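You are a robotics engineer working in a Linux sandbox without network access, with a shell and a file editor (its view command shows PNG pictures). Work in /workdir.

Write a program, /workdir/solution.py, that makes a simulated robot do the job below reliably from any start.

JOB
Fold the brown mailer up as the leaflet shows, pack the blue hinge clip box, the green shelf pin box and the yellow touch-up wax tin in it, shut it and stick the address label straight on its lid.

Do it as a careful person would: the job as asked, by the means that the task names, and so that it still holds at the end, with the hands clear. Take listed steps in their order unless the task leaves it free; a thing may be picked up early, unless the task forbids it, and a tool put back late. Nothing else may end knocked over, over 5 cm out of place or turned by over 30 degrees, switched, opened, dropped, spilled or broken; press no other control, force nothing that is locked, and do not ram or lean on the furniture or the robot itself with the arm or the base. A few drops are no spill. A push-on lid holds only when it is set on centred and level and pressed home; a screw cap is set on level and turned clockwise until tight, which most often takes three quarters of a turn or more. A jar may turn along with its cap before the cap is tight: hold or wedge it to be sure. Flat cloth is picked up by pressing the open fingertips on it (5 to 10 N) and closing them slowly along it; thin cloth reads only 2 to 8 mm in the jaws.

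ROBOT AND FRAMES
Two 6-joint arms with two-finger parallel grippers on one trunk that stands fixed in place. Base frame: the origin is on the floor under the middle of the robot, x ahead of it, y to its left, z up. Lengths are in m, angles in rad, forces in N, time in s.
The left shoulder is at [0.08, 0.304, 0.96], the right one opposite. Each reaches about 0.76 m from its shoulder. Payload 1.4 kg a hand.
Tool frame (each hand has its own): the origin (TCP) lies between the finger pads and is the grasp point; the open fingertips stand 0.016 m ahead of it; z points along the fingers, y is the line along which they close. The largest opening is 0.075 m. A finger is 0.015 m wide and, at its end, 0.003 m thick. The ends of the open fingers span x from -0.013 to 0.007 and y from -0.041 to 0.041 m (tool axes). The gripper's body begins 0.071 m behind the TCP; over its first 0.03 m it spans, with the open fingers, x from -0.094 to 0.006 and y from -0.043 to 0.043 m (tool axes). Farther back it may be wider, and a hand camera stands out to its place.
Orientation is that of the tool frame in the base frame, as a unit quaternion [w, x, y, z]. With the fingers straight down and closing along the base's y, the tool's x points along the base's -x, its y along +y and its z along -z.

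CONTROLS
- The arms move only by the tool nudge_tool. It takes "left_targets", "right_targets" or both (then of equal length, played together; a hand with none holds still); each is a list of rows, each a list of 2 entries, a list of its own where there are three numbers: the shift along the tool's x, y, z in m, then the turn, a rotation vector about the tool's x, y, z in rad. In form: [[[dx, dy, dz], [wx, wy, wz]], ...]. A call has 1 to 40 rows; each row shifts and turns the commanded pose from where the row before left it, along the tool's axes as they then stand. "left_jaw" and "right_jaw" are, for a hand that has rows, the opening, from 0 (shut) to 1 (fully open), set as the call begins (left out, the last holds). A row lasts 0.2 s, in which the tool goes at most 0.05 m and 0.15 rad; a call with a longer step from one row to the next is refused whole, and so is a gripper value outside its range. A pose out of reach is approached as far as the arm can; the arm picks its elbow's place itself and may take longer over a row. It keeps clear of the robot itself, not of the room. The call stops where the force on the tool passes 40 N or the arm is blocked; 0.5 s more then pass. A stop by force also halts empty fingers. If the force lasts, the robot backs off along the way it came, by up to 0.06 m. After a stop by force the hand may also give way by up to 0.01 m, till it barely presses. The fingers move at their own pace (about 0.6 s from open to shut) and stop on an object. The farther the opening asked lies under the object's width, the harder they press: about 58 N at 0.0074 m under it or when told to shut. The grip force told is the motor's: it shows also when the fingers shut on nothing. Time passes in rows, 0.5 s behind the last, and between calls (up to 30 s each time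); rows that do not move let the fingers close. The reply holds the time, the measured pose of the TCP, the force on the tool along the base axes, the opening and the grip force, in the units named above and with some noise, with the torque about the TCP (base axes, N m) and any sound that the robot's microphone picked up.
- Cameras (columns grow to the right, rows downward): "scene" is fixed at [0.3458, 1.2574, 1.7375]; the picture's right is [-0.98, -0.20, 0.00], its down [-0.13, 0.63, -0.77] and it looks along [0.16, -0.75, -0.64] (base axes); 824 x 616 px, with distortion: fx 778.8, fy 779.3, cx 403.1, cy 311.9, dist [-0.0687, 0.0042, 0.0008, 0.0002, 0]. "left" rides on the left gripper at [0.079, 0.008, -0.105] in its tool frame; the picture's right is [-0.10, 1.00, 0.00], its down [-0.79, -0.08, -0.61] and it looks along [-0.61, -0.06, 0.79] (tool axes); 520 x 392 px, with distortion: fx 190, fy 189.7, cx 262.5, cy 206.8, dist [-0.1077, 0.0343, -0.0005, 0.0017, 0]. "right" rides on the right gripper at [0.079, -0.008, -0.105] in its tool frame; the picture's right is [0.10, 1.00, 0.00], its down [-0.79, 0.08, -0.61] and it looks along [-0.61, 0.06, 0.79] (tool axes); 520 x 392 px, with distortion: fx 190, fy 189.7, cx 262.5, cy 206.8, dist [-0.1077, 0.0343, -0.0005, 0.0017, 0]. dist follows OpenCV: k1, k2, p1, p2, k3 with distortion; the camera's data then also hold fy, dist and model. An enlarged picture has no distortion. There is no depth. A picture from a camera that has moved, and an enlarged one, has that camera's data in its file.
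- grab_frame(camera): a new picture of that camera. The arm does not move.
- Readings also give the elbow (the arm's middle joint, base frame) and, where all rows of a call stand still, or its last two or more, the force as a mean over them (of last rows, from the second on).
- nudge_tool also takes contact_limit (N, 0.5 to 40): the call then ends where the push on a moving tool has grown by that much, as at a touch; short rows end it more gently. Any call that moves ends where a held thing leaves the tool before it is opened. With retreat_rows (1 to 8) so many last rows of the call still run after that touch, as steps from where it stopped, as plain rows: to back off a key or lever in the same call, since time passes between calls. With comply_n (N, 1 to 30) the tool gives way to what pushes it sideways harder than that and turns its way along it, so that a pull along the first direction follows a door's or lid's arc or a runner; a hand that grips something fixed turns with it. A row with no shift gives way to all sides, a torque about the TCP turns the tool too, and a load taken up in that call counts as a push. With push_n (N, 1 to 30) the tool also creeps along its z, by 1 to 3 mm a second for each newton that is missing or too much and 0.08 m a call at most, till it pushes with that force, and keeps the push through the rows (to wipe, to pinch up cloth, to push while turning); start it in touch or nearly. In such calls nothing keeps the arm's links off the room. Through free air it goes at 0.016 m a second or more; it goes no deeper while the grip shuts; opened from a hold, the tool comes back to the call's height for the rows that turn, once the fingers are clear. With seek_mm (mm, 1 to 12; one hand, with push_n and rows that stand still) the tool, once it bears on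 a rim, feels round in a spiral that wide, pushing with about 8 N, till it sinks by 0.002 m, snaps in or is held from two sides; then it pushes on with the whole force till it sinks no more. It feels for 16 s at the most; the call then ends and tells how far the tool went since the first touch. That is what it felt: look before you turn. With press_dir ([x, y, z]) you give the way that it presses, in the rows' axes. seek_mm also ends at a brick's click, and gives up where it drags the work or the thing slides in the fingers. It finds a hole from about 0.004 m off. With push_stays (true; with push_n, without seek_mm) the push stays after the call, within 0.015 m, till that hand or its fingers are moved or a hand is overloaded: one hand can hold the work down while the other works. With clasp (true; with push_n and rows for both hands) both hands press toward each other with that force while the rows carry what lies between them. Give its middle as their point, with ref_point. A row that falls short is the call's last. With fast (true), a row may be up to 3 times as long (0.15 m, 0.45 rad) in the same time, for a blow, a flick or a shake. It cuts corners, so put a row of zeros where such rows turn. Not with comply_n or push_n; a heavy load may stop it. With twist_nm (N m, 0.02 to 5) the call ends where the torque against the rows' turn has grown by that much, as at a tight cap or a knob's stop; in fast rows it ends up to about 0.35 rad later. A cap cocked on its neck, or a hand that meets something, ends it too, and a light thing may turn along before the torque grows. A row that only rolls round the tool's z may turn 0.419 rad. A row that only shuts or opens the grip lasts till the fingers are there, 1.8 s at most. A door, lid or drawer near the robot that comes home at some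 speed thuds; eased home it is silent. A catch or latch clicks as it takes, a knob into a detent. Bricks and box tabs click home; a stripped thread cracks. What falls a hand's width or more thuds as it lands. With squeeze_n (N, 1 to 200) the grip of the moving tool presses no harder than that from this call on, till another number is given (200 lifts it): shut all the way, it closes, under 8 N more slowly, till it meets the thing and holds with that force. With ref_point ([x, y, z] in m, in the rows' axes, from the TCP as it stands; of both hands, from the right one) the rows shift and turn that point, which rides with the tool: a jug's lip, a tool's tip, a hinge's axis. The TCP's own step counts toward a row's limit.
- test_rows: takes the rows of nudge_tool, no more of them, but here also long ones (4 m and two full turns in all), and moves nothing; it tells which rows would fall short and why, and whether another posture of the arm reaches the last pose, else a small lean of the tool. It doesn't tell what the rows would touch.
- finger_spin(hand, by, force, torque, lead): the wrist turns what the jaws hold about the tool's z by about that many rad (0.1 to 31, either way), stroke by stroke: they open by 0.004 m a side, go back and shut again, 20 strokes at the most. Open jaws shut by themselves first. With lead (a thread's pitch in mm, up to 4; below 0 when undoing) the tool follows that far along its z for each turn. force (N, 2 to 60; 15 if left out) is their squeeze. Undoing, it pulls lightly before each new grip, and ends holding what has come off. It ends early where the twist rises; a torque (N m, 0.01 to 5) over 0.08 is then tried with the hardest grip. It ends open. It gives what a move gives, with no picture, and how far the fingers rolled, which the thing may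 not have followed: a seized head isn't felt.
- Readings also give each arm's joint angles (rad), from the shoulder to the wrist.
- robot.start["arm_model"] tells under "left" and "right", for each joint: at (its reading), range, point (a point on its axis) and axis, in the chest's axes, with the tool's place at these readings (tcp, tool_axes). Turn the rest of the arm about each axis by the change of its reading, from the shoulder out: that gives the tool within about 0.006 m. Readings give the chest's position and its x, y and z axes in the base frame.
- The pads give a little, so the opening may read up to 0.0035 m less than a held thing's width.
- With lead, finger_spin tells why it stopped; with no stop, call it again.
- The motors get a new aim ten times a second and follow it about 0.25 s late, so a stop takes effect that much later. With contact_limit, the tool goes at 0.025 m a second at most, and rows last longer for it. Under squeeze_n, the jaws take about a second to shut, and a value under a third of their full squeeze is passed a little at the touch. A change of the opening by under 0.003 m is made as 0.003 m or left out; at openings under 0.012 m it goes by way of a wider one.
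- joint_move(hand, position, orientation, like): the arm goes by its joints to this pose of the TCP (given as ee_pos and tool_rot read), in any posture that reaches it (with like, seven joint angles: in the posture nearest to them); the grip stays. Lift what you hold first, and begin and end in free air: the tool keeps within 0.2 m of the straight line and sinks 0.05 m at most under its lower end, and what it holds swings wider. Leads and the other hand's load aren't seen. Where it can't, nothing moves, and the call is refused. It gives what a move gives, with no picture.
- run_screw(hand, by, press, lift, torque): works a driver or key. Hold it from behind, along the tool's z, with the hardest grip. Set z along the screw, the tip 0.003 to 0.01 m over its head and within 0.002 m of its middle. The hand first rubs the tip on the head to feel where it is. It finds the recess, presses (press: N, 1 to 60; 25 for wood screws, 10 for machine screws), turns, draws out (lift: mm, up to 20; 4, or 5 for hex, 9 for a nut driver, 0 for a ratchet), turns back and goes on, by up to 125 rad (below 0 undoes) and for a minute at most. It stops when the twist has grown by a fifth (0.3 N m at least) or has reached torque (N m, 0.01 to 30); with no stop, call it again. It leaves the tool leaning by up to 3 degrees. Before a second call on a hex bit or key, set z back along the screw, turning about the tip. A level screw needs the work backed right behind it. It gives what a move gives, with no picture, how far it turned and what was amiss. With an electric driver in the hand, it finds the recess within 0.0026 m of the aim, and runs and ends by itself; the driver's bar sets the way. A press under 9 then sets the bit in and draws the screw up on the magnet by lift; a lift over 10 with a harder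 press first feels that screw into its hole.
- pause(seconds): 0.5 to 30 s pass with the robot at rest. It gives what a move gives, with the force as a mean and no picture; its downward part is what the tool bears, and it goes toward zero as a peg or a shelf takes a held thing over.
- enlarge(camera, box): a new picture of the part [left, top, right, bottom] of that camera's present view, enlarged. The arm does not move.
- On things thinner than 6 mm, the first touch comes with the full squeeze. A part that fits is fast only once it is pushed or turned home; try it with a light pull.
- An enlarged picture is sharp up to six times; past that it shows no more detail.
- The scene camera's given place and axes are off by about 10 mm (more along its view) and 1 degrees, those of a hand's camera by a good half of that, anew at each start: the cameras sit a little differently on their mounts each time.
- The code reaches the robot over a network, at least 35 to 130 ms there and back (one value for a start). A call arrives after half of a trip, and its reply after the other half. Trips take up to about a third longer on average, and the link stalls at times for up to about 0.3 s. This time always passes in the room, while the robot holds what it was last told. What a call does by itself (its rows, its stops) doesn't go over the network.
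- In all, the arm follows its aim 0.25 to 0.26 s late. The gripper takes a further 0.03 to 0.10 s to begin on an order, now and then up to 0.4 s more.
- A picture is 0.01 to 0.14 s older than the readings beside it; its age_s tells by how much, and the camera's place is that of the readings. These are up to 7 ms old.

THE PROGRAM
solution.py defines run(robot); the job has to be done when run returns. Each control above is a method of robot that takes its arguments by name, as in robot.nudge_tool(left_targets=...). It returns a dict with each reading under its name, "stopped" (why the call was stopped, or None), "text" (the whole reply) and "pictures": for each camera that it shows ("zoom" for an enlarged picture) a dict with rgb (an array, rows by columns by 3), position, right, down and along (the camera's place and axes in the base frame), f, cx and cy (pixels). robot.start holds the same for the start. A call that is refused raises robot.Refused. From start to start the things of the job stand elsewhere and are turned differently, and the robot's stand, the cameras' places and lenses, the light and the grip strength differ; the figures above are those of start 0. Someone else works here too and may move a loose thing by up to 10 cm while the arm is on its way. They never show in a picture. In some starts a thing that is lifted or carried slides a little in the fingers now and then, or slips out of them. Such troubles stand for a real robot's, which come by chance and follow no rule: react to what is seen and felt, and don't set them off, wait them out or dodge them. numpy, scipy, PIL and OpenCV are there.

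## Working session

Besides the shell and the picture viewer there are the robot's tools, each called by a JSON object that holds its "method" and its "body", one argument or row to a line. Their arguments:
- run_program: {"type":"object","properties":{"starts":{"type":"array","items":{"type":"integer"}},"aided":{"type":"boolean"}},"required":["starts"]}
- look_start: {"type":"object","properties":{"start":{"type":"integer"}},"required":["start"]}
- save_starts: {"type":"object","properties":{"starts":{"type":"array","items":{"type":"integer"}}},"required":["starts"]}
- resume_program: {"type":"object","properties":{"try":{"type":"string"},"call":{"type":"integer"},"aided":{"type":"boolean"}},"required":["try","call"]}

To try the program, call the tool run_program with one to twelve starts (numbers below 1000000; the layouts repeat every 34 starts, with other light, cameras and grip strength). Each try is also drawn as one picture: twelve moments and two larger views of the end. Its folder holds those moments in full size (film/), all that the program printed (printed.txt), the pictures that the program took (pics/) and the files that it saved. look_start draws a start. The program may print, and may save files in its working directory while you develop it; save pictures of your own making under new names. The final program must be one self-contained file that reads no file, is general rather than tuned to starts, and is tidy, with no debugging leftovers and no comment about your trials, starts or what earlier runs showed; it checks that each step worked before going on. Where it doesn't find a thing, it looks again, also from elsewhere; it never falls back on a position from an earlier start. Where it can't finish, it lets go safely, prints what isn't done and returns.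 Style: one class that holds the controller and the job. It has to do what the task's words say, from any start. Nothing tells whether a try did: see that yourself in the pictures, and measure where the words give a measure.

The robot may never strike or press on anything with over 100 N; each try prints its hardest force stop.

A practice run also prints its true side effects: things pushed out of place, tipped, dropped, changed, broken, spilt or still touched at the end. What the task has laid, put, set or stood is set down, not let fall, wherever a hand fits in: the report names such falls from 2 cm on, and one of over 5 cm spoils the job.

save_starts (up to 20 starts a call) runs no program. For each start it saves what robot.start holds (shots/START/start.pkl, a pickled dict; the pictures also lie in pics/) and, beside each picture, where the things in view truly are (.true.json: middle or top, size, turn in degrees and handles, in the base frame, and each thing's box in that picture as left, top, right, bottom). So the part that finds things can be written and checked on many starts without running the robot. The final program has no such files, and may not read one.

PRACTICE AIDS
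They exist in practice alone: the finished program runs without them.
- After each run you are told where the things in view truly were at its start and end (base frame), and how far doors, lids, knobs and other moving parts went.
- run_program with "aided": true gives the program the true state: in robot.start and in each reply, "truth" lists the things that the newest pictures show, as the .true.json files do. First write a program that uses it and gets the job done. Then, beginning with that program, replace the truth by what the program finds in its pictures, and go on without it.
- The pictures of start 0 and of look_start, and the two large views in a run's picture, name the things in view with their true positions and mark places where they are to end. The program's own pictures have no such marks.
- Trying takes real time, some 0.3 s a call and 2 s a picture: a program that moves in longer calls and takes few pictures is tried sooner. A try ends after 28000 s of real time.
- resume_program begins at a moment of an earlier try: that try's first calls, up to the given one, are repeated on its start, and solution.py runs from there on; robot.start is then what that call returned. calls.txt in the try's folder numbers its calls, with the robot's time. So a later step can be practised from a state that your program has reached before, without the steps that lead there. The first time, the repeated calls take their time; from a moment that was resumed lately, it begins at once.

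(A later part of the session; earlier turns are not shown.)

```bash
cd /workdir && sed -n 1,260p src/e_fold.py
```

```text
    # ------------------------------------------------------------ sliding the mailer

    def drag(self, points, goal, level=CARD, tilt=0, press=9):
        """Presses a fingertip of each hand on the given point of the card and moves both till the box is at the goal."""
        def at(hand, box, z, force=(0, 0, 0)):
            R = box[:3, :3] @ axes(lean(90, tilt), [0, -1, 0]) if tilt else axes(-UP, [-1, 0, 0])
            return self.within_reach(hand, tip_at(apply(box, [*points[hand], level + z]), R)), np.array(force, float)
        self.go({h: [at(h, self.box, 0.1), at(h, self.box, 0.012)] for h in HANDS}, jaws={h: 0 for h in HANDS})
        stages, paths = [between(self.box, goal, u) for u in np.linspace(0, 1, 6)], {}
        for h in HANDS:
            pulls = [0.52 * press * unit(apply(b, [*points[h], 0]) - apply(a, [*points[h], 0]) + 1e-9)
                     for a, b in zip(stages, stages[1:])]
            paths[h] = [at(h, self.box, 0, force) for force in (0 * UP, -UP, -2 * UP, -press * UP, pulls[0] - press * UP)]
            paths[h] += [at(h, box, 0, pull - UP * press) for box, pull in zip(stages[1:], pulls)]
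        if self.go(paths, speed=0.07, still=1):
            self.settle(HANDS, 7, 2, 0.006, (1, 1, 0))
        tips, spots = (np.array([complex(*p[h][:2]) for h in HANDS])
                       for p in ({h: apply(self.true_pose(h), TIP) for h in HANDS}, points))
        turn = np.angle((tips[0] - tips[1]) / (spots[0] - spots[1]))
        middle = tips.mean() - np.exp(1j * turn) * spots.mean()
        self.box = on_bench(middle.real, middle.imag, np.degrees(turn))
        for h in HANDS: self.log('dragged', h)
        self.go({h: [at(h, self.box, z) for z in (0, 0.017, 0.127)] for h in HANDS}, still=1)

    def slide(self, goal):
        """Takes the front wall between the jaws and slides the box to the goal."""
        hand = 'left' if goal[1, 3] + self.box[1, 3] > 0 else 'right'

        def at(z):
            return self.spot(hand, 0.045, -WALL_Y - 0.003, z, 0, 12, 90)
        aside = 0.2 + max(0, SIDE[hand] * (goal[1, 3] - self.box[1, 3]))
        self.go({OTHER[hand]: [self.overview(OTHER[hand], aside, -0.03, 0.18, 20, 22, 30)]})
        self.pinch(hand, [at(0.12), at(0.08)], at(0.036))
        start, path = self.box, []
        for u in np.linspace(0, 1, 5)[1:]:
            self.box = between(start, goal, u)
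            path.append(at(0.036))
        self.follow(hand, path, speed=0.08, still=1)
        self.log('slid', hand)
        self.let_go(hand, [at(0.1)])

    def bring(self, goal):
        """Moves the mailer to the goal in the way that its state allows, turning it by an eighth of a turn at a time."""
        self.station, stuck = goal, 0
        for attempt in range(16):
            start, (far, turn) = self.box, gap(self.box, goal)
            if max(far / 0.012, turn / 0.06) < max(1, attempt / 6) + stuck:
                self.station = self.box if stuck else goal
                return
            stop = between(self.box, goal, 0.8 / max(turn, 0.8))
            if self.angles['back wall'] < 20:
                self.drag({hand: -0.1 * SIDE[hand] * between(self.box, stop, 0.5)[1, :2] for hand in HANDS}, stop)
            else:
                if self.angles['lid'] > 86:
                    self.drag({hand: (0.075 * SIDE[hand], 0) for hand in HANDS}, stop, LID_Z)
                elif self.angles['front wall'] < 78:
                    self.drag({hand: (0.125 * SIDE[hand], -0.028) for hand in HANDS}, stop, tilt=12)
                else:
                    self.slide(stop)
                self.park(*HANDS)
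            self.watch()
            stuck += np.less(gap(self.box, start), (0.004, 0.02)).all()
        raise Unfinished('the mailer does not slide to its place')

    def go_on_at(self, station):
        """Takes both hands clear, looks for the mailer and brings it to the station."""
        self.park(*HANDS)
        self.watch()
        self.bring(station)

    def keep_place(self):
        """Brings the mailer back if it has been pushed far off its station."""
        if np.greater(gap(self.box, self.station), (0.035, 0.17)).any():
            self.go_on_at(self.station)
            self.park(*HANDS)

    # ------------------------------------------------------------ folding

    def spot(self, hand, out, y, z, toward=0, tilt=0, roll=0, force=(0, 0, 0), box=None):
        """A fingertip's pose and force in the box frame, X counted toward the hand's own side.

        The fingers lean by tilt, inward at toward 0 and to the back at 90. Roll swings the camera outward.
        """
        flip, box = np.array([SIDE[hand], 1, 1]), self.box if box is None else box
        R = axes(lean(180 - toward, tilt) * flip, turn_z(roll) @ [0, -1, 0] * flip)
        return self.within_reach(hand, box @ tip_at(flip * [out, y, z], R)), box[:3, :3] @ (flip * force)

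    def overview(self, hand, *place):
        """A spot above the mailer, taken as if its front faced the robot."""
        return self.spot(hand, *place, box=on_bench(*self.box[:2, 3], np.clip(wrap(heading_of(self.box) + 90), -15, 20) - 90))

    def tip(self, hand):
        return apply(inverse(self.box) @ self.true_pose(hand), TIP) * [SIDE[hand], 1, 1]

    def lookout(self, hand):
        if self.angles['left outer wall'] > 80:
            return self.overview(hand, 0.21, -0.01, 0.18, 15, 20, 25)
        return self.overview(hand, 0.13, -0.03, 0.16, 20, 22, 30)

    def shifted(self, hand, place, out=0.0, y=0.0, z=0.0):
        M = place[0] if isinstance(place, tuple) else place
        return self.within_reach(hand, pose(p=self.box[:3, :3] @ [SIDE[hand] * out, y, z]) @ M)

    def backed(self, hand, by):
        return self.arms[hand].aim @ pose(p=[0, 0, -by])

    def pressing(self, hand, out, y, toward, tilt, roll, force=(0, 0, -16)):
        """The way down to the card and the press that holds it on the bench."""
        z = CARD + 0.004 * cos_sin(tilt)[1]
        return [self.spot(hand, out, y, z + 0.012, toward, tilt, roll), self.spot(hand, out, y, z, toward, tilt, roll),
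                self.spot(hand, out, y, z, toward, tilt, roll, force)]

    def unpress(self, hand):
        """Takes a pressing hand off the card; the jaws part a little, since the card may cling to their tips."""
        self.go({hand: [self.arms[hand].aim, self.backed(hand, 0.008)]}, speed=0.05)
        self.go({hand: [self.backed(hand, 0.003)]}, jaws={hand: 0.15}, still=1)

    def lift_rim(self, hand, crease, outward, width, angle, push, attitude, dwell=0, fade=0.6):
        """Presses the outer finger's pad against the rim of a flap that lies flat, and carries it up by friction."""
        crease, outward, half = np.array(crease), np.array(outward), self.arms[hand].jaw * OPENING / 2

        def at(r, z, inward=0.0, up=0.0):
            M, force = self.spot(hand, *(crease + r * outward), z, *attitude, force=(*(-inward * outward), up))
            return M @ pose(p=[0, half * np.sign(M[2, 1]), 0]), force

        def pad():
            M = inverse(self.box) @ self.true_pose(hand)
            p = apply(M, TIP - [0, half * np.sign(M[2, 1]), 0])
            return (p[:2] * [SIDE[hand], 1] - crease) @ outward, p[2]
        self.go({hand: [at(width + 0.009, 0.012)]}, speed=0.1)
        self.go({hand: [at(width + 0.007, 0, 0, -2.5)]}, speed=0.05)
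        z = np.clip(pad()[1], -0.003, 0.001)
        self.go({hand: [at(width, z, 3, -2.5), at(width, z, push + 1, -2)]}, speed=0.03)
        self.log(f'rim {np.multiply(pad(), 1e3).round(1)}', hand)
        if pad()[0] < width - 0.012:
            self.go({hand: [at(width + 0.009, 0.003)]}, speed=0.05)
            return
        radius = np.clip(pad()[0], width - 0.006, width + 0.006)
        self.go({hand: [at(radius * c, z + radius * s, push * (1 - fade * s), c - (1 - fade / 1.2) * push * s)
                        for c, s in map(cos_sin, np.linspace(0, angle, 7)[1:])]}, speed=0.05, still=dwell)
        self.log(f'lifted {np.multiply(pad(), 1e3).round(1)}', hand)
        c, s = cos_sin(angle)
        self.go({hand: [at(radius * c + 0.002, z + radius * s), at(width + 0.006, z + radius * s + 0.005)]}, speed=0.1)
        self.log('left', hand)

    def holds_at(self, hand, place):
        """Whether the hand presses the box down at this place already. If it holds it otherwise, it lets go."""
        arm = self.arms[hand]
        if arm.holding and (not arm.force.any() or np.greater(gap(arm.aim, place[0]), (0.012, 0.15)).any()):
            self.leave(hand)
        return arm.holding

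    def hold_down(self, hand, out, y, attitude):
        path = self.pressing(hand, out, y, *attitude)
        if not self.holds_at(hand, path[-1]):
            self.go({hand: [self.shifted(hand, path[0], z=0.06)]}, jaws={hand: 0})
            self.arms[hand].holding = True
            self.go({hand: path}, speed=0.1)

    def fold_wall(self, wall):
        """Stands the front or the back wall up: by its left ear at first, then by pushing it far over."""
        ear, pushes = f'left {wall.split()[0]} ear', 0
        for _ in tries(12, lambda: self.angles[wall] > 85.5 - 4 * max(pushes - 1, 0), f'the {wall} does not stand'):
            self.keep_place()
            if self.angles[wall] < 25 and self.angles[ear] < 11:
                self.lift_ear(wall)
            else:
                self.hold_down('right', *WALL_HOLDS[wall])
                if self.angles[wall] < 40 or self.angles[ear] > 6:
                    self.raise_wall(wall, ear)
                else:
                    (self.push_back_wall if wall == 'back wall' else self.push_front_wall)()
                    pushes += 1
            self.park('left')
            self.watch({wall: (0, 110), ear: (-10, 50)}, ['left'])

    def lift_ear(self, wall):
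        """Gives the wall's left ear a first bend, so that a finger can get under it."""
        hand, way = 'left', 1 if wall == 'back wall' else -1
        self.hold_down('right', -0.005, 0.02 * way, (-15, 25, 50) if way > 0 else (20, 25, 70))
        self.go({hand: [self.spot(hand, 0.16, 0.08 * way, 0.05, 0, 13, 0)]}, jaws={hand: 0.5})
        self.lift_rim(hand, (EAR_X, 0.08 * way), (1, 0), 0.0523, 48, 5, (0, 13, 0), 3)
        self.go({hand: [self.spot(hand, 0.17, 0.08 * way, 0.07, 0, 13, 0)]})

    def ear_grip(self, hand, wall, angle, ear, slant):
        """The pose in which the jaws pinch the wall's ear at these fold angles, slanting toward the wall's crease."""
        flip, way = np.array([SIDE[hand], 1, 1]), -1 if wall == 'front wall' else 1
        (c, s), (ce, se), (cs, ss) = cos_sin(angle), cos_sin(ear), cos_sin(slant)
        radial = np.array([0, way * c, s])
        outward = np.array([ce, -way * s * se, c * se])
        R = axes(-(cs * outward + ss * radial) * flip, way * (ss * outward - cs * radial) * flip)
        p = np.array([EAR_X, way * WALL_Y, CARD / 2]) + 0.031 * radial + 0.035 * outward
        return self.box @ tip_at(p * flip, R, np.array([-0.002, 0, 0.006]))

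    def pinches(self, hand):
        """Whether there is card between the shut jaws."""
        return self.reading[f'{hand}_gripper_width'] > 0.001

    def follow(self, hand, poses, **options):
        """Goes through the poses, taking the path up again where loose card has slipped in the jaws."""
        if not self.go({hand: poses}, **options):
            self.go({hand: poses[-1:]}, **options)

    def raise_wall(self, wall, ear):
        """Takes the ear between the jaws, turns the wall up by it and bends the ear back into the wall's plane."""
        hand, angle, (*stages, rest) = 'left', self.angles[wall], WALL_STAGES[wall]
        if angle > 25:
            stages = [(angle, self.angles[ear] + 5, rest[2] - 6)] + [s for s in stages if s[0] > 80]
        grip = self.ear_grip(hand, wall, *stages[0])
        before = grip @ pose(p=[0, 0, -0.033]) if angle > 25 else self.shifted(hand, grip, 0.048)
        self.go({hand: [self.shifted(hand, before, 0.012, 0, 0.04)]}, jaws={hand: 0.3})
        self.go({hand: [before]}, speed=0.1)
        self.go({hand: [grip]}, speed=0.06)
        self.go({}, jaws={hand: 0}, still=6, squeeze_n=20)
        for a, b in zip(stages, stages[1:]):
            self.follow(hand, [self.ear_grip(hand, wall, *u) for u in np.linspace(a, b, 5)[1:]])
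        self.wait(9)
        self.log('dwelt', hand)
        self.follow(hand, [self.ear_grip(hand, wall, *u) for u in np.linspace(stages[-1], rest, 4)[1:]])
        self.go({}, jaws={hand: 0.35}, still=2, squeeze_n=200)
        self.go({hand: [self.backed(hand, 0.04), self.shifted(hand, self.backed(hand, 0.04), z=0.04),
                        self.spot(hand, 0.18, -0.03, 0.14, 10, 25, 10)]})
        self.angles.update({wall: 52, ear: 0})

    def overbend(self, hand, at, start, angle, stiffness, dwell, firm=0):
        """Pushes a flap from its start far beyond where it is to rest, and keeps it there till the crease has set."""
        self.go({hand: [at(a, push=stiffness * min(a - start, 70)) for a in np.linspace(start, angle, 13)[1:]]}, speed=0.06)
        self.settle([hand], 110 * stiffness)
        self.log('settled', hand)
        if firm:
            (aim, way), force = at(angle, push=1), self.arms[hand].force[:3]
            self.go({hand: [(aim, force + way * (firm - force @ way))]}, still=1)
        self.wait(dwell)
        self.log('dwelt', hand)
        self.go({hand: [at(a, push=stiffness * p) for a, p in ((angle - 20, 35), (angle - 45, 7))]}, speed=0.08)

    def push_back_wall(self, angle=150):
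        hand, start = 'left', self.angles['back wall']

        def at(a, off=0.0, out=None, push=0.0):
            (c, s), u = cos_sin(a), np.clip((a - 70) / 70, 0, 1)
            y, z = WALL_Y + 0.048 * c + (off + 0.007) * s, CARD / 2 + 0.048 * s - (off + 0.007) * c
            return self.spot(hand, out or 0.082 - 0.012 * u, y, z, -8, 63 - 23 * u, 0, (0, -push * s, push * c))
        first = at(start, 0.012, 0.17)
        self.go({hand: [self.shifted(hand, first, z=z) for z in (0.06, 0)]}, jaws={hand: 0})
        self.go({hand: [at(start, 0.012)]}, speed=0.07)
        self.overbend(hand, at, start, angle, 0.075, 15, 15)
        last = at(88, 0.015, 0.17)
        self.go({hand: [at(88, 0.015), last, self.shifted(hand, last, z=0.07)]})
        self.angles['back wall'] = 85

    def push_front_wall(self, angle=152):
        hand, start = 'left', self.angles['front wall']

        def at(a, off=0.0, push=0.0):
            c, s = cos_sin(a)
            y = WALL_Y + max(0.046 * c + 0.007 * s, 0.0585 * c + 0.003) if a < 90 else WALL_Y + 0.046 * c + 0.007 * s
            return self.spot(hand, 0.05, -y - off, max(CARD / 2 + 0.046 * s - 0.007 * c, 0.004),
                             *scheduled(FRONT_PUSH, a), (0, push * max(s, c), push * c))
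        first = at(start, 0.012)
```

```bash
cd /workdir && sed -n 261,440p src/e_fold.py
```

```text
        self.go({hand: [self.shifted(hand, first, z=0.05)]}, jaws={hand: 0})
        self.go({hand: [first]}, speed=0.1)
        self.log('behind', hand)
        self.overbend(hand, at, start, angle, 0.07, 15, 15)
        last = at(88, 0.015)
        self.go({hand: [last, self.shifted(hand, last, 0.03, 0, 0.06)]})
        self.angles['front wall'] = 85

    def squeeze_ear(self, hand, end, attempt):
        """Slides the parted jaws in astride the wall, sweeping its ear along, and squeezes the ear flat to the wall."""
        name, way, opening, inside = f'{hand} {end} ear', 1 if end == 'back' else -1, 0.042, 0.008
        wall = WALL_Y + 0.026 / np.tan(np.radians(self.angles[f'{end} wall']))

        def at(past, across, push=0.0):
            return self.spot(hand, EAR_X - past, way * (wall - across), 0.026, 0, *((44, -87) if way > 0 else (38, -82)),
                             (-push, 0, 0))
        first = -0.028 - 0.004 * attempt - opening / 2 if self.angles[name] < 40 else 0
        self.go({hand: [self.shifted(hand, at(-0.06, first), z=z) for z in (0.06, 0.009)]}, jaws={hand: opening / OPENING})
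        self.go({hand: [at(*u) for u in ((-0.039, first), (-0.036, 0), (-0.025, inside - 0.002, 1), (0, inside - 0.002, 2.5),
                                         (0.015, inside, 3))]}, speed=0.06, still=1)
        self.settle([hand], 6, close=0.003)
        self.log('deep', hand)
        if self.tip(hand)[0] < EAR_X - 0.009:
            self.go({hand: [at(0.015, 0.004, 1.5)]}, speed=0.02, jaws={hand: 0}, still=6 + 8 * attempt, squeeze_n=15)
        self.log(f'shut {self.reading[hand + "_gripper_width"]}', hand)
        out = [at(past, inside) for past in (0.005, -0.035, -0.055)]
        self.go({hand: out[:2] + [self.shifted(hand, out[2], z=z) for z in (0.034, 0.07)]}, speed=0.1,
                jaws={hand: opening / OPENING}, squeeze_n=200)
        self.angles[name] = 86

    def fold_ears(self, hand):
        for end in ('back', 'front'):
            name = f'{hand} {end} ear'
            for attempt in tries(5, lambda: self.angles[name] > 77, f'the {name} does not stay in'):
                self.keep_place()
                self.hold_down(OTHER[hand], *EAR_HOLD)
                self.squeeze_ear(hand, end, attempt)
                self.park(hand)
                self.watch({name: (-20, 120), f'{end} wall': (50, 100)}, [hand])
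        self.park(*HANDS)

    def astride(self, hand, out, z, tilt, slant, force=(0, 0, 0), y=-0.008, half=0.0):
        """A pose whose jaws close across the side wall. The point given lies half outside of their middle."""
        (c, s), (cs, ss) = cos_sin(tilt), cos_sin(slant)
        toward, total = np.degrees(np.arctan2(ss, s * cs)), np.degrees(np.arccos(c * cs))
        return self.spot(hand, out - half * c, y, z + half * s, toward, total, 0, force)

    def lift_side(self, hand):
        self.go({hand: [self.spot(hand, 0.215, 0, 0.1, 0, 13, 0)]}, jaws={hand: 0.5})
        self.lift_rim(hand, ((TOP_X + INNER_X) / 2, 0), (1, 0), 0.06, 62, 7.5, (0, 13, 0), 6, 0.2)
        self.go({hand: [self.spot(hand, 0.225, 0, 0.1, 0, 13, 0)]})

    def raise_side(self, hand, jaw):
        """Takes the inner wall between the jaws and draws the side up by it, so that the outer wall's crease sets."""
        def at(outer, inner, off=0.0, up=0.0, push=0.0, half=0.0):
            (c, s), (ci, si) = cos_sin(outer), cos_sin(inner)
            return self.astride(hand, OUTER_X + 0.0626 * c + 0.035 * ci + off, CARD / 2 + 0.0626 * s + 0.035 * si + up,
                                90 - inner, 15, (-push * s, 0, 0), -0.02, half)
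        wide = jaw * OPENING / 2 - 0.015
        first = (6 + 450 * wide, 44 + 180 * wide)
        self.go({hand: [at(0, 42, 0.062, 0.07, half=wide)]}, jaws={hand: jaw})
        self.go({hand: [at(*u, half=wide) for u in ((0, 42, 0.06, -0.004), (0, 42, 0.02, -0.004), (4, 42, 0, -0.003))]}, speed=0.07)
        self.log('around', hand)
        self.go({hand: [at(*first)]}, jaws={hand: 0}, still=7, squeeze_n=20)
        self.log(f'shut {self.reading[hand + "_gripper_width"]}', hand)
        if self.pinches(hand):
            self.follow(hand, [at(*u, push=2.2) for u in np.linspace(first, (88, 92), 7)[1:]], speed=0.1)
            self.wait(8)
            self.log(f'dwelt {self.reading[hand + "_gripper_width"]}', hand)
            self.follow(hand, [at(*u) for u in np.linspace((88, 92), (56, 66), 4)[1:]], speed=0.1)
        self.go({}, jaws={hand: 0.35}, still=2, squeeze_n=200)
        self.go({hand: [self.backed(hand, 0.05), self.shifted(hand, self.backed(hand, 0.05), z=0.03)]})

    def over_side(self, hand, out, z, tilt=0, slant=50, force=(0, 0, 0), half=0.005):
        return self.astride(hand, out, z, tilt, slant, force, np.interp(slant, (25, 50), (-0.008, 0.026)), half)

    def roll_side(self, hand):
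        """One finger backs the outer wall while the other rolls the inner wall over."""
        opening, up = 0.048, 0.006 * (hand == 'left' and self.angles[f'{hand} wall top'] < 30)

        def at(out, z, tilt, slant, force=(0, 0, 0)):
            return self.over_side(hand, out, z, tilt, slant, force, opening / 2)
        self.go({hand: [at(0.235, 0.15, 45, 10), at(0.235, 0.03, 45, 10)]}, jaws={hand: opening / OPENING})
        self.go({hand: [at(0.19, 0.03, 45, 20, (-1, 0, 0)), at(0.135, 0.042, 45, 36, (-2, 0, 0))]}, speed=0.07)
        self.log('over', hand)
        self.follow(hand, [at(SIDE_FACE, 0.04 + up / 2, 45, 42, (-3, 0, -1))], speed=0.05, still=1)
        self.follow(hand, [at(SIDE_FACE, z + up, tilt, slant, (-2.5, 0, -1.5))
                           for z, tilt, slant in ((0.038, 30, 46), (0.036, 15, 49), (0.036, 0, 50))], speed=0.04, still=1)
        self.log('rolled', hand)
        self.lock_side(hand, 0.03 + up)

    def lock_side(self, hand, height):
        """Squeezes the rolled wall, so that its tabs come over their slots, and presses them home with the palm."""
        def at(z, force=(0, 0, 0)):
            return self.over_side(hand, SIDE_FACE, z, force=force)

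        def palm(z, rub, push):
            M, force = self.over_side(hand, 0.09, z, force=(7, 0, -rub), half=-0.009)
            return M, np.r_[force - UP * push, np.cross(M[:3, :3] @ (PALM_EDGE - TIP), -UP * push)]
        self.follow(hand, [at(height, (0, 0, -1))], speed=0.02, jaws={hand: 0}, still=7, squeeze_n=35)
        self.log(f'shut {self.reading[hand + "_gripper_width"]} {self.reading[hand + "_grasp_force"]}', hand)
        upright = self.reading[f'{hand}_gripper_width'] < 0.0168
        self.go({hand: [at(0.03, (6, 0, -1))]})
        self.follow(hand, [palm(0.03, 1, 0)], speed=0.02, jaws={hand: 0.24}, still=1, squeeze_n=200)
        self.follow(hand, [palm(0.015, 4, 2)], speed=0.02, still=1)
        self.log('rubbed', hand)
        for push in (8, 14, 19, 22) if upright else ():
            if self.clicks >= 2 or not self.go({hand: [palm(0.013, 3, push)]}, speed=0.02, still=2):
                break
            self.log(f'palm {push}', hand)
        self.follow(hand, [palm(0.015, 0, 0), at(0.024)], speed=0.04)
        self.go({}, jaws={hand: 0.4}, still=2)
        self.go({hand: [self.over_side(hand, SIDE_FACE, 0.08, 0, 45)]}, speed=0.12)

    def relock_side(self, hand):
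        """Comes down astride a wall that is rolled in but not locked, and squeezes it again."""
        self.go({hand: [self.over_side(hand, SIDE_FACE, z, 0, 45) for z in (0.13, 0.08)]}, jaws={hand: 0.4})
        self.go({hand: [self.over_side(hand, SIDE_FACE, 0.03)]}, speed=0.08, still=1)
        self.log('astride', hand)
        self.lock_side(hand, 0.026)

    def seat_tabs(self, hand, out):
        """Presses on the rolled wall's top, harder and harder, till both of its tabs have clicked home."""
        def at(z, push=0):
            return self.spot(hand, out, -0.012, z, 65, 11, 85, (0, 0, -push))
        self.go({hand: [at(0.12), at(0.08)]}, jaws={hand: 0.3}, still=1)
        self.settle([hand], 3, 1)
        for push in (3, 12, 19, 25, 31):
            if self.clicks >= 2 or self.tip(hand)[2] < 0.052 or not self.go({hand: [at(0.063, push)]}, speed=0.03, still=2):
                break
            self.log(f'seat {push}', hand)
        self.go({hand: [at(0.063), at(0.09)]})

    def fold_side(self, hand):
        """Lifts, raises, rolls and seats the side wall, each as its state asks for, till both tabs have clicked."""
        names = [f'{hand} {part}' for part in ('outer wall', 'wall top', 'inner wall')]
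        self.clicks, presses = 0, 0
        for attempt in tries(12, lambda: self.clicks >= 2 and self.angles[names[0]] > 78, f'the {hand} side wall is not locked'):
            self.keep_place()
            outer, states = self.angles[names[0]], ROLLED_SIDE + RAISED_SIDE
            if outer > 78 and presses % 2 == 0:
                self.park(*HANDS)
                self.watch()
                self.seat_tabs(hand, (0.092, 0.088, 0.095)[presses % 3])
            else:
                self.hold_down(OTHER[hand], *SIDE_HOLD)
                if outer > 78:
                    self.relock_side(hand)
                elif outer > 33:
                    self.roll_side(hand)
                else:
                    self.lift_side(hand)
                    self.raise_side(hand, 1 if attempt in (2, 4, 5) else 0.7)
                    states = RAISED_SIDE
            presses += outer > 78
            self.park(hand)
            self.watch(None, [hand], [dict(zip(names, state)) for state in states])
        self.angles.update({**dict(zip(names, (90, 85, 95))), 'front wall': 89, 'back wall': 89,
                            f'{hand} front ear': 90, f'{hand} back ear': 90})
        self.park(*HANDS)

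    def leave(self, hand):
        """Takes a hand that holds the box down off it."""
        if self.pinches(hand) or self.tip(hand)[2] > 0.02:
            self.let_go(hand, [])
        else:
            self.unpress(hand)
        self.arms[hand].holding = False
        self.go({hand: [self.backed(hand, 0.07), self.lookout(hand)]}, still=1)

    def park(self, *hands):
        """Takes the hands to where their cameras overlook the box."""
        for hand in hands:
            if self.arms[hand].holding:
                self.leave(hand)
        self.go({hand: [self.lookout(hand)] for hand in hands}, still=1)
        for hand in hands:
            self.anchor(hand)
```

```bash
cd /workdir && cat src/f_shut.py src/i_job.py
```

```text
    # ------------------------------------------------------------ shutting

    def pinch(self, hand, above, grip, jaw=0.45, squeeze=20):
        """Comes to the grip by way of the poses above it and shuts the jaws. Tells whether they hold card."""
        self.go({hand: above}, jaws={hand: jaw})
        self.go({hand: [grip]}, speed=0.08)
        self.go({}, jaws={hand: 0}, still=6, squeeze_n=squeeze)
        return self.pinches(hand)

    def let_go(self, hand, away, jaw=0.45):
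        self.go({hand: [self.arms[hand].aim]})
        self.go({}, jaws={hand: jaw}, still=2, squeeze_n=200)
        if away:
            self.go({hand: away}, still=1)

    def hold_wall(self, hand, above, grip):
        """Takes a wall between the jaws and presses the box down by it."""
        if not self.holds_at(hand, grip):
            self.arms[hand].holding = True
            self.pinch(hand, above, grip, squeeze=40)
            self.go({hand: [(grip[0], -13 * UP)]})

    def hold_side(self, hand):
        *above, grip = (self.astride(hand, 0.095, z, 0, 38, y=y) for y, z in ((-0.05, 0.13), (-0.02, 0.08), (-0.02, 0.036)))
        self.hold_wall(hand, above, grip)

    def hold_front(self, hand):
        *above, grip = (self.spot(hand, out, -WALL_Y - 0.003, z, 0, 52, 90) for out, z in ((0.08, 0.13), (0.06, 0.08), (0.045, 0.038)))
        self.hold_wall(hand, above, grip)

    def on_lid(self, along, ahead, lid=None):
        """The Y and Z of the point so far along the lid from its crease and so far ahead of it."""
        (cw, sw), lid = cos_sin(self.angles['back wall']), self.angles['lid'] if lid is None else lid
        c, s = cos_sin(self.angles['back wall'] + lid)
        return WALL_Y + WALL_SPAN * cw + along * c - ahead * s, CARD / 2 + WALL_SPAN * sw + along * s + ahead * c

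    def fold_wing(self, hand, dwell):
        """Turns the lid's wing forward between the jaws, then pushes it on with the outer finger till it is nearly flat."""
        name, half = f'{hand} wing', 0.014

        def held(angle, r=0.024):
            c, s = cos_sin(angle)
            return self.spot(hand, WING_X + r * c, *self.on_lid(0.06, r * s), angle, 52, 90 - angle)

        def pushed(angle, push=0.0, off=0.0):
            c, s = cos_sin(angle)
            return self.spot(hand, WING_X + 0.034 * c + (0.002 + off) * s - half,
                             *self.on_lid(0.06, 0.034 * s - (0.002 + off) * c, np.interp(angle, (100, 150), (0, -6))),
                             90, 52, 0, (-push * s, -push * c, 0))
        start = self.angles[name]
        if start < 60:
            above = [self.shifted(hand, held(start, 0.075), z=z) for z in (0.06, 0.015)]
            if not self.pinch(hand, above, held(start), 0.5):
                return self.let_go(hand, above[::-1])
            self.log('pinched', hand)
            self.follow(hand, [held(angle) for angle in np.linspace(start, 92, 7)[1:]])
            self.log('turned', hand)
        else:
            self.go({hand: [self.shifted(hand, pushed(start, 0, 0.008), 0, y, z) for y, z in ((-0.06, 0.04), (-0.04, 0), (0, 0))]},
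                    jaws={hand: 2 * half / OPENING})
        self.follow(hand, [pushed(92, 1)], speed=0.03, jaws={hand: 2 * half / OPENING}, still=2, squeeze_n=200)
        self.overbend(hand, pushed, 92, 157, 0.05, dwell)
        self.go({hand: [pushed(85), self.shifted(hand, pushed(85), 0, -0.05, 0.01)]}, speed=0.1)
        self.angles[name] = 88

    def across_lid(self, hand, y, z, pitch, force=(0, 0, 0), back=0.0):
        """A pose whose jaws close across the lid's far edge. The point given lies so far back of their middle."""
        s, (c, sn) = SIDE[hand], cos_sin(pitch)
        R = rexp([np.radians(pitch), 0, 0]) @ axes(lean(180, 30) * [s, 1, 1], [s, 0, 0])
        M = self.box @ tip_at([s * 0.025, y - back * c, z - back * sn], R)
        return self.within_reach(hand, M), self.box[:3, :3] @ force

    def fold_tuck(self, hand):
        """Turns the tuck flap forward between the jaws, then pushes it on with the upper finger."""
        half, lean = 0.012, 14

        def held(angle, lid, r=0.034, push=0.0):
            c, s = cos_sin(angle)
            return self.across_lid(hand, *self.on_lid(LID_SPAN + r * c, r * s, lid), max(angle + lid, 8), (0, push, 0))

        def pushed(angle, push=0.0):
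            c, s = cos_sin(angle)
            return self.across_lid(hand, *self.on_lid(LID_SPAN + 0.038 * c + 0.002 * s, 0.038 * s - 0.002 * c, lean),
                                   np.interp(angle, (60, 90), (72, 55)), (0, np.interp(angle, (60, 120), (0.1, 0.55)) * push, -push), half)
        start, lid = self.angles['tuck flap'], self.angles['lid']
        if not self.pinch(hand, [held(start, lid, 0.075)], held(start, lid), 0.5, 30):
            return self.let_go(hand, [held(start, lid, 0.075)])
        self.log('pinched', hand)
        self.follow(hand, [held(angle, 0, push=angle / 70) for angle in np.linspace(start, 75, 6)[1:]])
        self.log('turned', hand)
        self.wait(7)
        self.follow(hand, [held(60, lean, 0.038)], speed=0.04, still=1)
        self.log('leant', hand)
        self.follow(hand, [pushed(61, 1.5)], speed=0.02, jaws={hand: 2 * half / OPENING}, still=1, squeeze_n=200)
        self.log('opened', hand)
        for angles in ((70, 80, 90), (100, 105), (110, 115)):
            self.go({hand: [pushed(angle, np.interp(angle, (60, 80, 115), (2, 5, 7.5))) for angle in angles]}, speed=0.04, still=1)
            self.log(f'push {angles[-1]}', hand)
            if self.tip(hand)[2] < 0.152:
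                break
        self.wait(5)
        self.go({hand: [pushed(angles[-1] - 12, 2), pushed(65), self.shifted(hand, pushed(60), 0.02, -0.04, 0.02)]}, speed=0.1)
        self.angles.update({'tuck flap': 68, 'lid': 4})

    def close_lid(self, hand, lead, depth=0.014):
        """Carries the lid down with the tuck flap bent far in between the parted jaws, till the flap is in the box."""
        def wedged(lid, depth, push=0.0, turn=0.0, ahead=0.034):
            c, s = cos_sin(lid)
            return self.across_lid(hand, *self.on_lid(LID_SPAN - depth, ahead, lid), np.interp(lid, (16, 68), (12, 42)),
                                   (0, push * s - turn * c, -push * c - turn * s), -self.arms[hand].jaw * OPENING / 2)

        def pressed(lid, pitch, push, half):
            c, s = cos_sin(lid)
            return self.across_lid(hand, *self.on_lid(0.068, -0.002, lid), pitch, (0, -push * c, -push * s), half)

        def lag(lid):
            """How far the fingertip trails its aim along the lid, and round the lid's crease."""
            (c, s), (_, y, z) = cos_sin(lid), self.box[:3, :3].T @ (apply(self.true_pose(hand), TIP) - apply(self.arms[hand].aim, TIP))
            return z * c - y * s, y * c + z * s
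        lid, turn = self.angles['lid'], 1.8
        self.arms[hand].jaw = 0.05 / OPENING
        before = wedged(lid, -0.06, ahead=0.031)
        self.go({hand: [before]}, jaws={hand: 0.05 / OPENING})
        self.go({hand: [wedged(lid, -0.03, ahead=0.031), wedged(lid + lead, 0, 3, ahead=0.033), wedged(lid + lead, depth + 0.003, 5.5)]},
                speed=0.05, still=1)
        self.log('entered', hand)
        if lag(lid)[0] > 0.012:
            self.go({hand: [before]}, speed=0.08)
            return
        lid, self.arms[hand].jaw = min(lid + 12, 62), 0.038 / OPENING
        self.go({hand: [wedged(lid, depth, 5.5)]}, speed=0.04, jaws={hand: 0.038 / OPENING}, still=1)
        self.log('wedged', hand)
        for goal, push, opening in ((38, 5, 0.038), (54, 5, 0.042), (68, 3.5, 0.042), (68, 3.5, 0.042), (68, 3.5, 0.042)):
            if goal > lid or (goal == lid and lag(lid)[1] > 0.008):
                turn = np.clip(turn + 250 * (lag(lid)[1] - 0.004), 1.8, 7)
                self.arms[hand].jaw = opening / OPENING
                self.go({hand: [wedged(angle, depth, push, turn) for angle in np.linspace(lid, goal, 3)[1:]]}, speed=0.07,
                        jaws={hand: opening / OPENING}, still=int(goal == lid))
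                lid = goal
                self.log(f'moved {turn:.1f}', hand)
        self.go({hand: [pressed(69, 24, 2, 0.022)]}, speed=0.04)
        self.log('over', hand)
        self.go({hand: [pressed(71, 12, 2.5, 0.032)]}, speed=0.02, jaws={hand: 0.064 / OPENING}, still=1)
        self.log('in', hand)
        self.go({hand: [pressed(80, 10, 5, 0.032), pressed(90, 8, 8, 0.032), pressed(90, 8, 14, 0.032)]}, speed=0.04, still=2)
        self.log('down', hand)
        self.wait(10)
        self.go({hand: [pressed(90, 8, 0, 0.032), self.shifted(hand, pressed(90, 8, 0, 0.032), z=0.09)]}, speed=0.1)

    # ------------------------------------------------------------ the job

    def find_label(self):
        """Looks for the label from above till two looks from different places agree."""
        seen = [locate_label(view) for view in self.survey if view.camera == 'right']
        for x, y in LABEL_LOOKOUTS:
            found = locate_label(self.overlook('right', x, y, 0.27))
            self.log(f'label {found.score:.2f} {fm(found.pose[:3, 3] * 1e3)} {heading_of(found.pose):.0f}')
            if found.score > 0.3 and any(f.score > 0.2 and np.less(gap(f.pose, found.pose), (0.025, 0.3)).all() for f in seen):
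                self.label = found.pose
                return
            seen.append(found)
        raise Unfinished('the label is not to be seen')

    def find_items(self):
        """Looks over the left of the bench for the items, for free wood and for the leaflet."""
        views = [self.overlook('left', x, y) for x, y in ITEM_LOOKOUTS[:2]]
        self.wood = bench_map(self.survey + views, self.box)
        views += [view for view in self.survey if view.camera == 'left']
        for item in ITEMS:
            if not self.sight_item(item, views):
                self.search_item(item)
            self.ilog(item)
        found = locate_leaflet(views[:2] + views[-2:])
        if found.score < 0.4:
            found = locate_leaflet([self.overlook('left', x, y, 0.28) for x, y in ITEM_LOOKOUTS[2:]])
        self.leaflet = found.pose
        self.log(f'leaflet {found.score:.2f} {fm(found.pose[:2, 3] * 1e3)} {heading_of(found.pose):.0f}')

    def in_the_way(self, item):
        return room_left(outline_of(self.places[item.name], item.size), self.plan).min() < 0.008

    def make_room(self):
        """Plans where the mailer is to lie, and moves the items out of its way."""
        self.find_label()
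        self.find_items()
        self.plan = plan_places(self.box, self.label, self.leaflet)
        self.log('plan ' + ' '.join(fm([*M[:2, 3] * 1e3, heading_of(M)]) for M in self.plan.route + [self.plan.walls, self.plan.right, self.plan.rest]))
        for _ in range(9):
            blocking = [item for item in ITEMS if self.in_the_way(item)]
            if not blocking:
                return
            self.set_aside(max(blocking, key=lambda item: self.places[item.name][1, 3]))
        raise Unfinished('there is no room to fold the mailer')

    def fold_box(self):
        self.go_on_at(self.plan.route[1])
        for station in self.plan.route[2:]:
            self.bring(station)
        self.park(*HANDS)
        self.watch()
        self.checkpoint('dragged')
        self.fold_wall('back wall')
        if self.plan.back is not self.plan.walls:
            self.go_on_at(self.plan.walls)
        self.fold_wall('front wall')
        self.checkpoint('walls')
        self.fold_ears('left')
        self.go_on_at(self.plan.ears)
        self.fold_ears('right')
        self.go_on_at(self.plan.right)
        self.checkpoint('ears')
        self.fold_side('right')
        self.go_on_at(self.plan.rest)
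        self.checkpoint('rside')
        self.fold_side('left')
        self.watch()
        self.checkpoint('sides')

    def lies_inside(self, item):
        view = self.look_in()
        self.measure([view], self.box, None, [()])
        share = colour_inside(view, self.box, item.colour, CARD + item.size[2]) / np.prod(item.size[:2])
        self.log(f'inside {share:.2f}')
        self.ilog(item)
        return share > 0.25

    def pack(self, item):
        for _ in range(6):
            self.rise('left', 0.14)
            self.keep_place()
            self.overlook('left', *self.places[item.name][:2, 3])
            self.refind(item)
            if (np.abs(apply(inverse(self.box), self.places[item.name][:3, 3])[:2]) < (0.09, 0.055)).all():
                break
            if not self.grip_choices(item, item.tilts):
                self.set_aside(item)
            elif (tilt := self.pick_up(item, item.tilts)) is not None:
                self.put_in(item, tilt)
                if self.holds(item) and self.carrying:
                    self.put_down(item, self.free_place(item, tilt), tilt)
                    continue
                self.carrying = False
                if self.lies_inside(item):
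                    break
        else:
            raise Unfinished(f'the {item.name} is not packed')
        self.places[item.name] = self.box

    def fold_wings(self):
        self.park(*HANDS)
        self.watch({'left wing': (-40, 120), 'right wing': (-40, 120), 'lid': (-3, 25)})
        for hand in HANDS:
            name = f'{hand} wing'
            for attempt in tries(5, lambda: self.angles[name] > 84, f'the {name} does not stay in'):
                if self.arms[hand].holding:
                    self.park(hand)
                    self.watch()
                self.keep_place()
                self.hold_side(OTHER[hand])
                self.fold_wing(hand, 6 + 3 * attempt)
                self.park(hand)
                self.watch({name: (-40, 130), 'lid': (-3, 25)}, [hand])
        self.park(*HANDS)
        self.watch()

    def bend_tuck(self):
        for _ in tries(4, lambda: self.angles['tuck flap'] > 48, 'the tuck flap does not stay in'):
            self.keep_place()
            self.hold_front('left')
            self.go({'right': [self.spot('right', 0.1, -0.03, 0.24, 45, 35, 50)]})
            self.fold_tuck('right')
            self.park('right')
            self.watch({'tuck flap': (0, 100), 'lid': (-3, 25)}, ['right'])
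        self.park(*HANDS)
        self.watch({'lid': (-3, 25)})

    def shut_lid(self):
        for attempt in tries(6, lambda: self.angles['lid'] > 86, 'the lid is not shut'):
            self.keep_place()
            self.go({'left': [self.spot('left', 0.25, -0.01, 0.16, 20, 22, 30)],
                     'right': [self.spot('right', 0.1, -0.03, 0.24, 45, 35, 50)]})
            self.close_lid('right', (5, 2, 8)[attempt % 3])
            self.park(*HANDS)
            still_open = any(colour_inside(view, self.box, colour, LID_Z) > 4.5e-4
                             for view in map(self.look, HANDS) for colour in ('blue', 'green'))
            states = OPEN_LID if still_open else ((91, 90), (72, 100), *OPEN_LID[2:])
            self.watch(guesses=[{'lid': lid, 'tuck flap': tuck} for lid, tuck in states])
        self.angles.update({'lid': 91, 'tuck flap': 90})

    def label_box(self):
        for attempt in range(4):
            if attempt:
                self.find_label()
            grip = self.label_grip()
            self.log(f'grip {grip} {heading_of(self.labelling_place(grip)):.0f}')
            self.station = self.labelling_place(grip)
            if np.greater(gap(self.box, self.station), (0.025, 0.08)).any():
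                self.go_on_at(self.station)
            if (aside := self.take_label(grip)) is not None:
                break
        else:
            raise Unfinished('the label does not come off the feeder')
        self.checkpoint('held')
        self.lay_label(grip, aside)
        self.rub_label()
        self.park(*HANDS)
        self.watch()
        wanted = self.box @ pose(p=[LABEL_X, 0, LID_Z])
        found = max((fit_label(self.look(hand), wanted, False) for hand in HANDS), key=lambda fit: fit.score)
        self.lab(f'end {found.score:.2f} {fm(apply(inverse(wanted), found.pose[:3, 3]) * 1e3)} {heading_of(inverse(wanted) @ found.pose):.0f}')
        if found.score < 0.08 or np.greater(gap(found.pose, wanted), (0.015, 0.14)).any():
            raise Unfinished('the label does not lie straight on the lid')

    def work(self):
        self.calibrate()
        self.log('cal ' + fm(self.misfit, 1))
        self.make_room()
        self.checkpoint('room')
        self.fold_box()
        for item in ITEMS:
            self.pack(item)
        self.checkpoint('packed')
        self.fold_wings()
        self.checkpoint('wings')
        self.bend_tuck()
        self.checkpoint('flaps')
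        self.shut_lid()
        self.checkpoint('shut')
        self.label_box()
```

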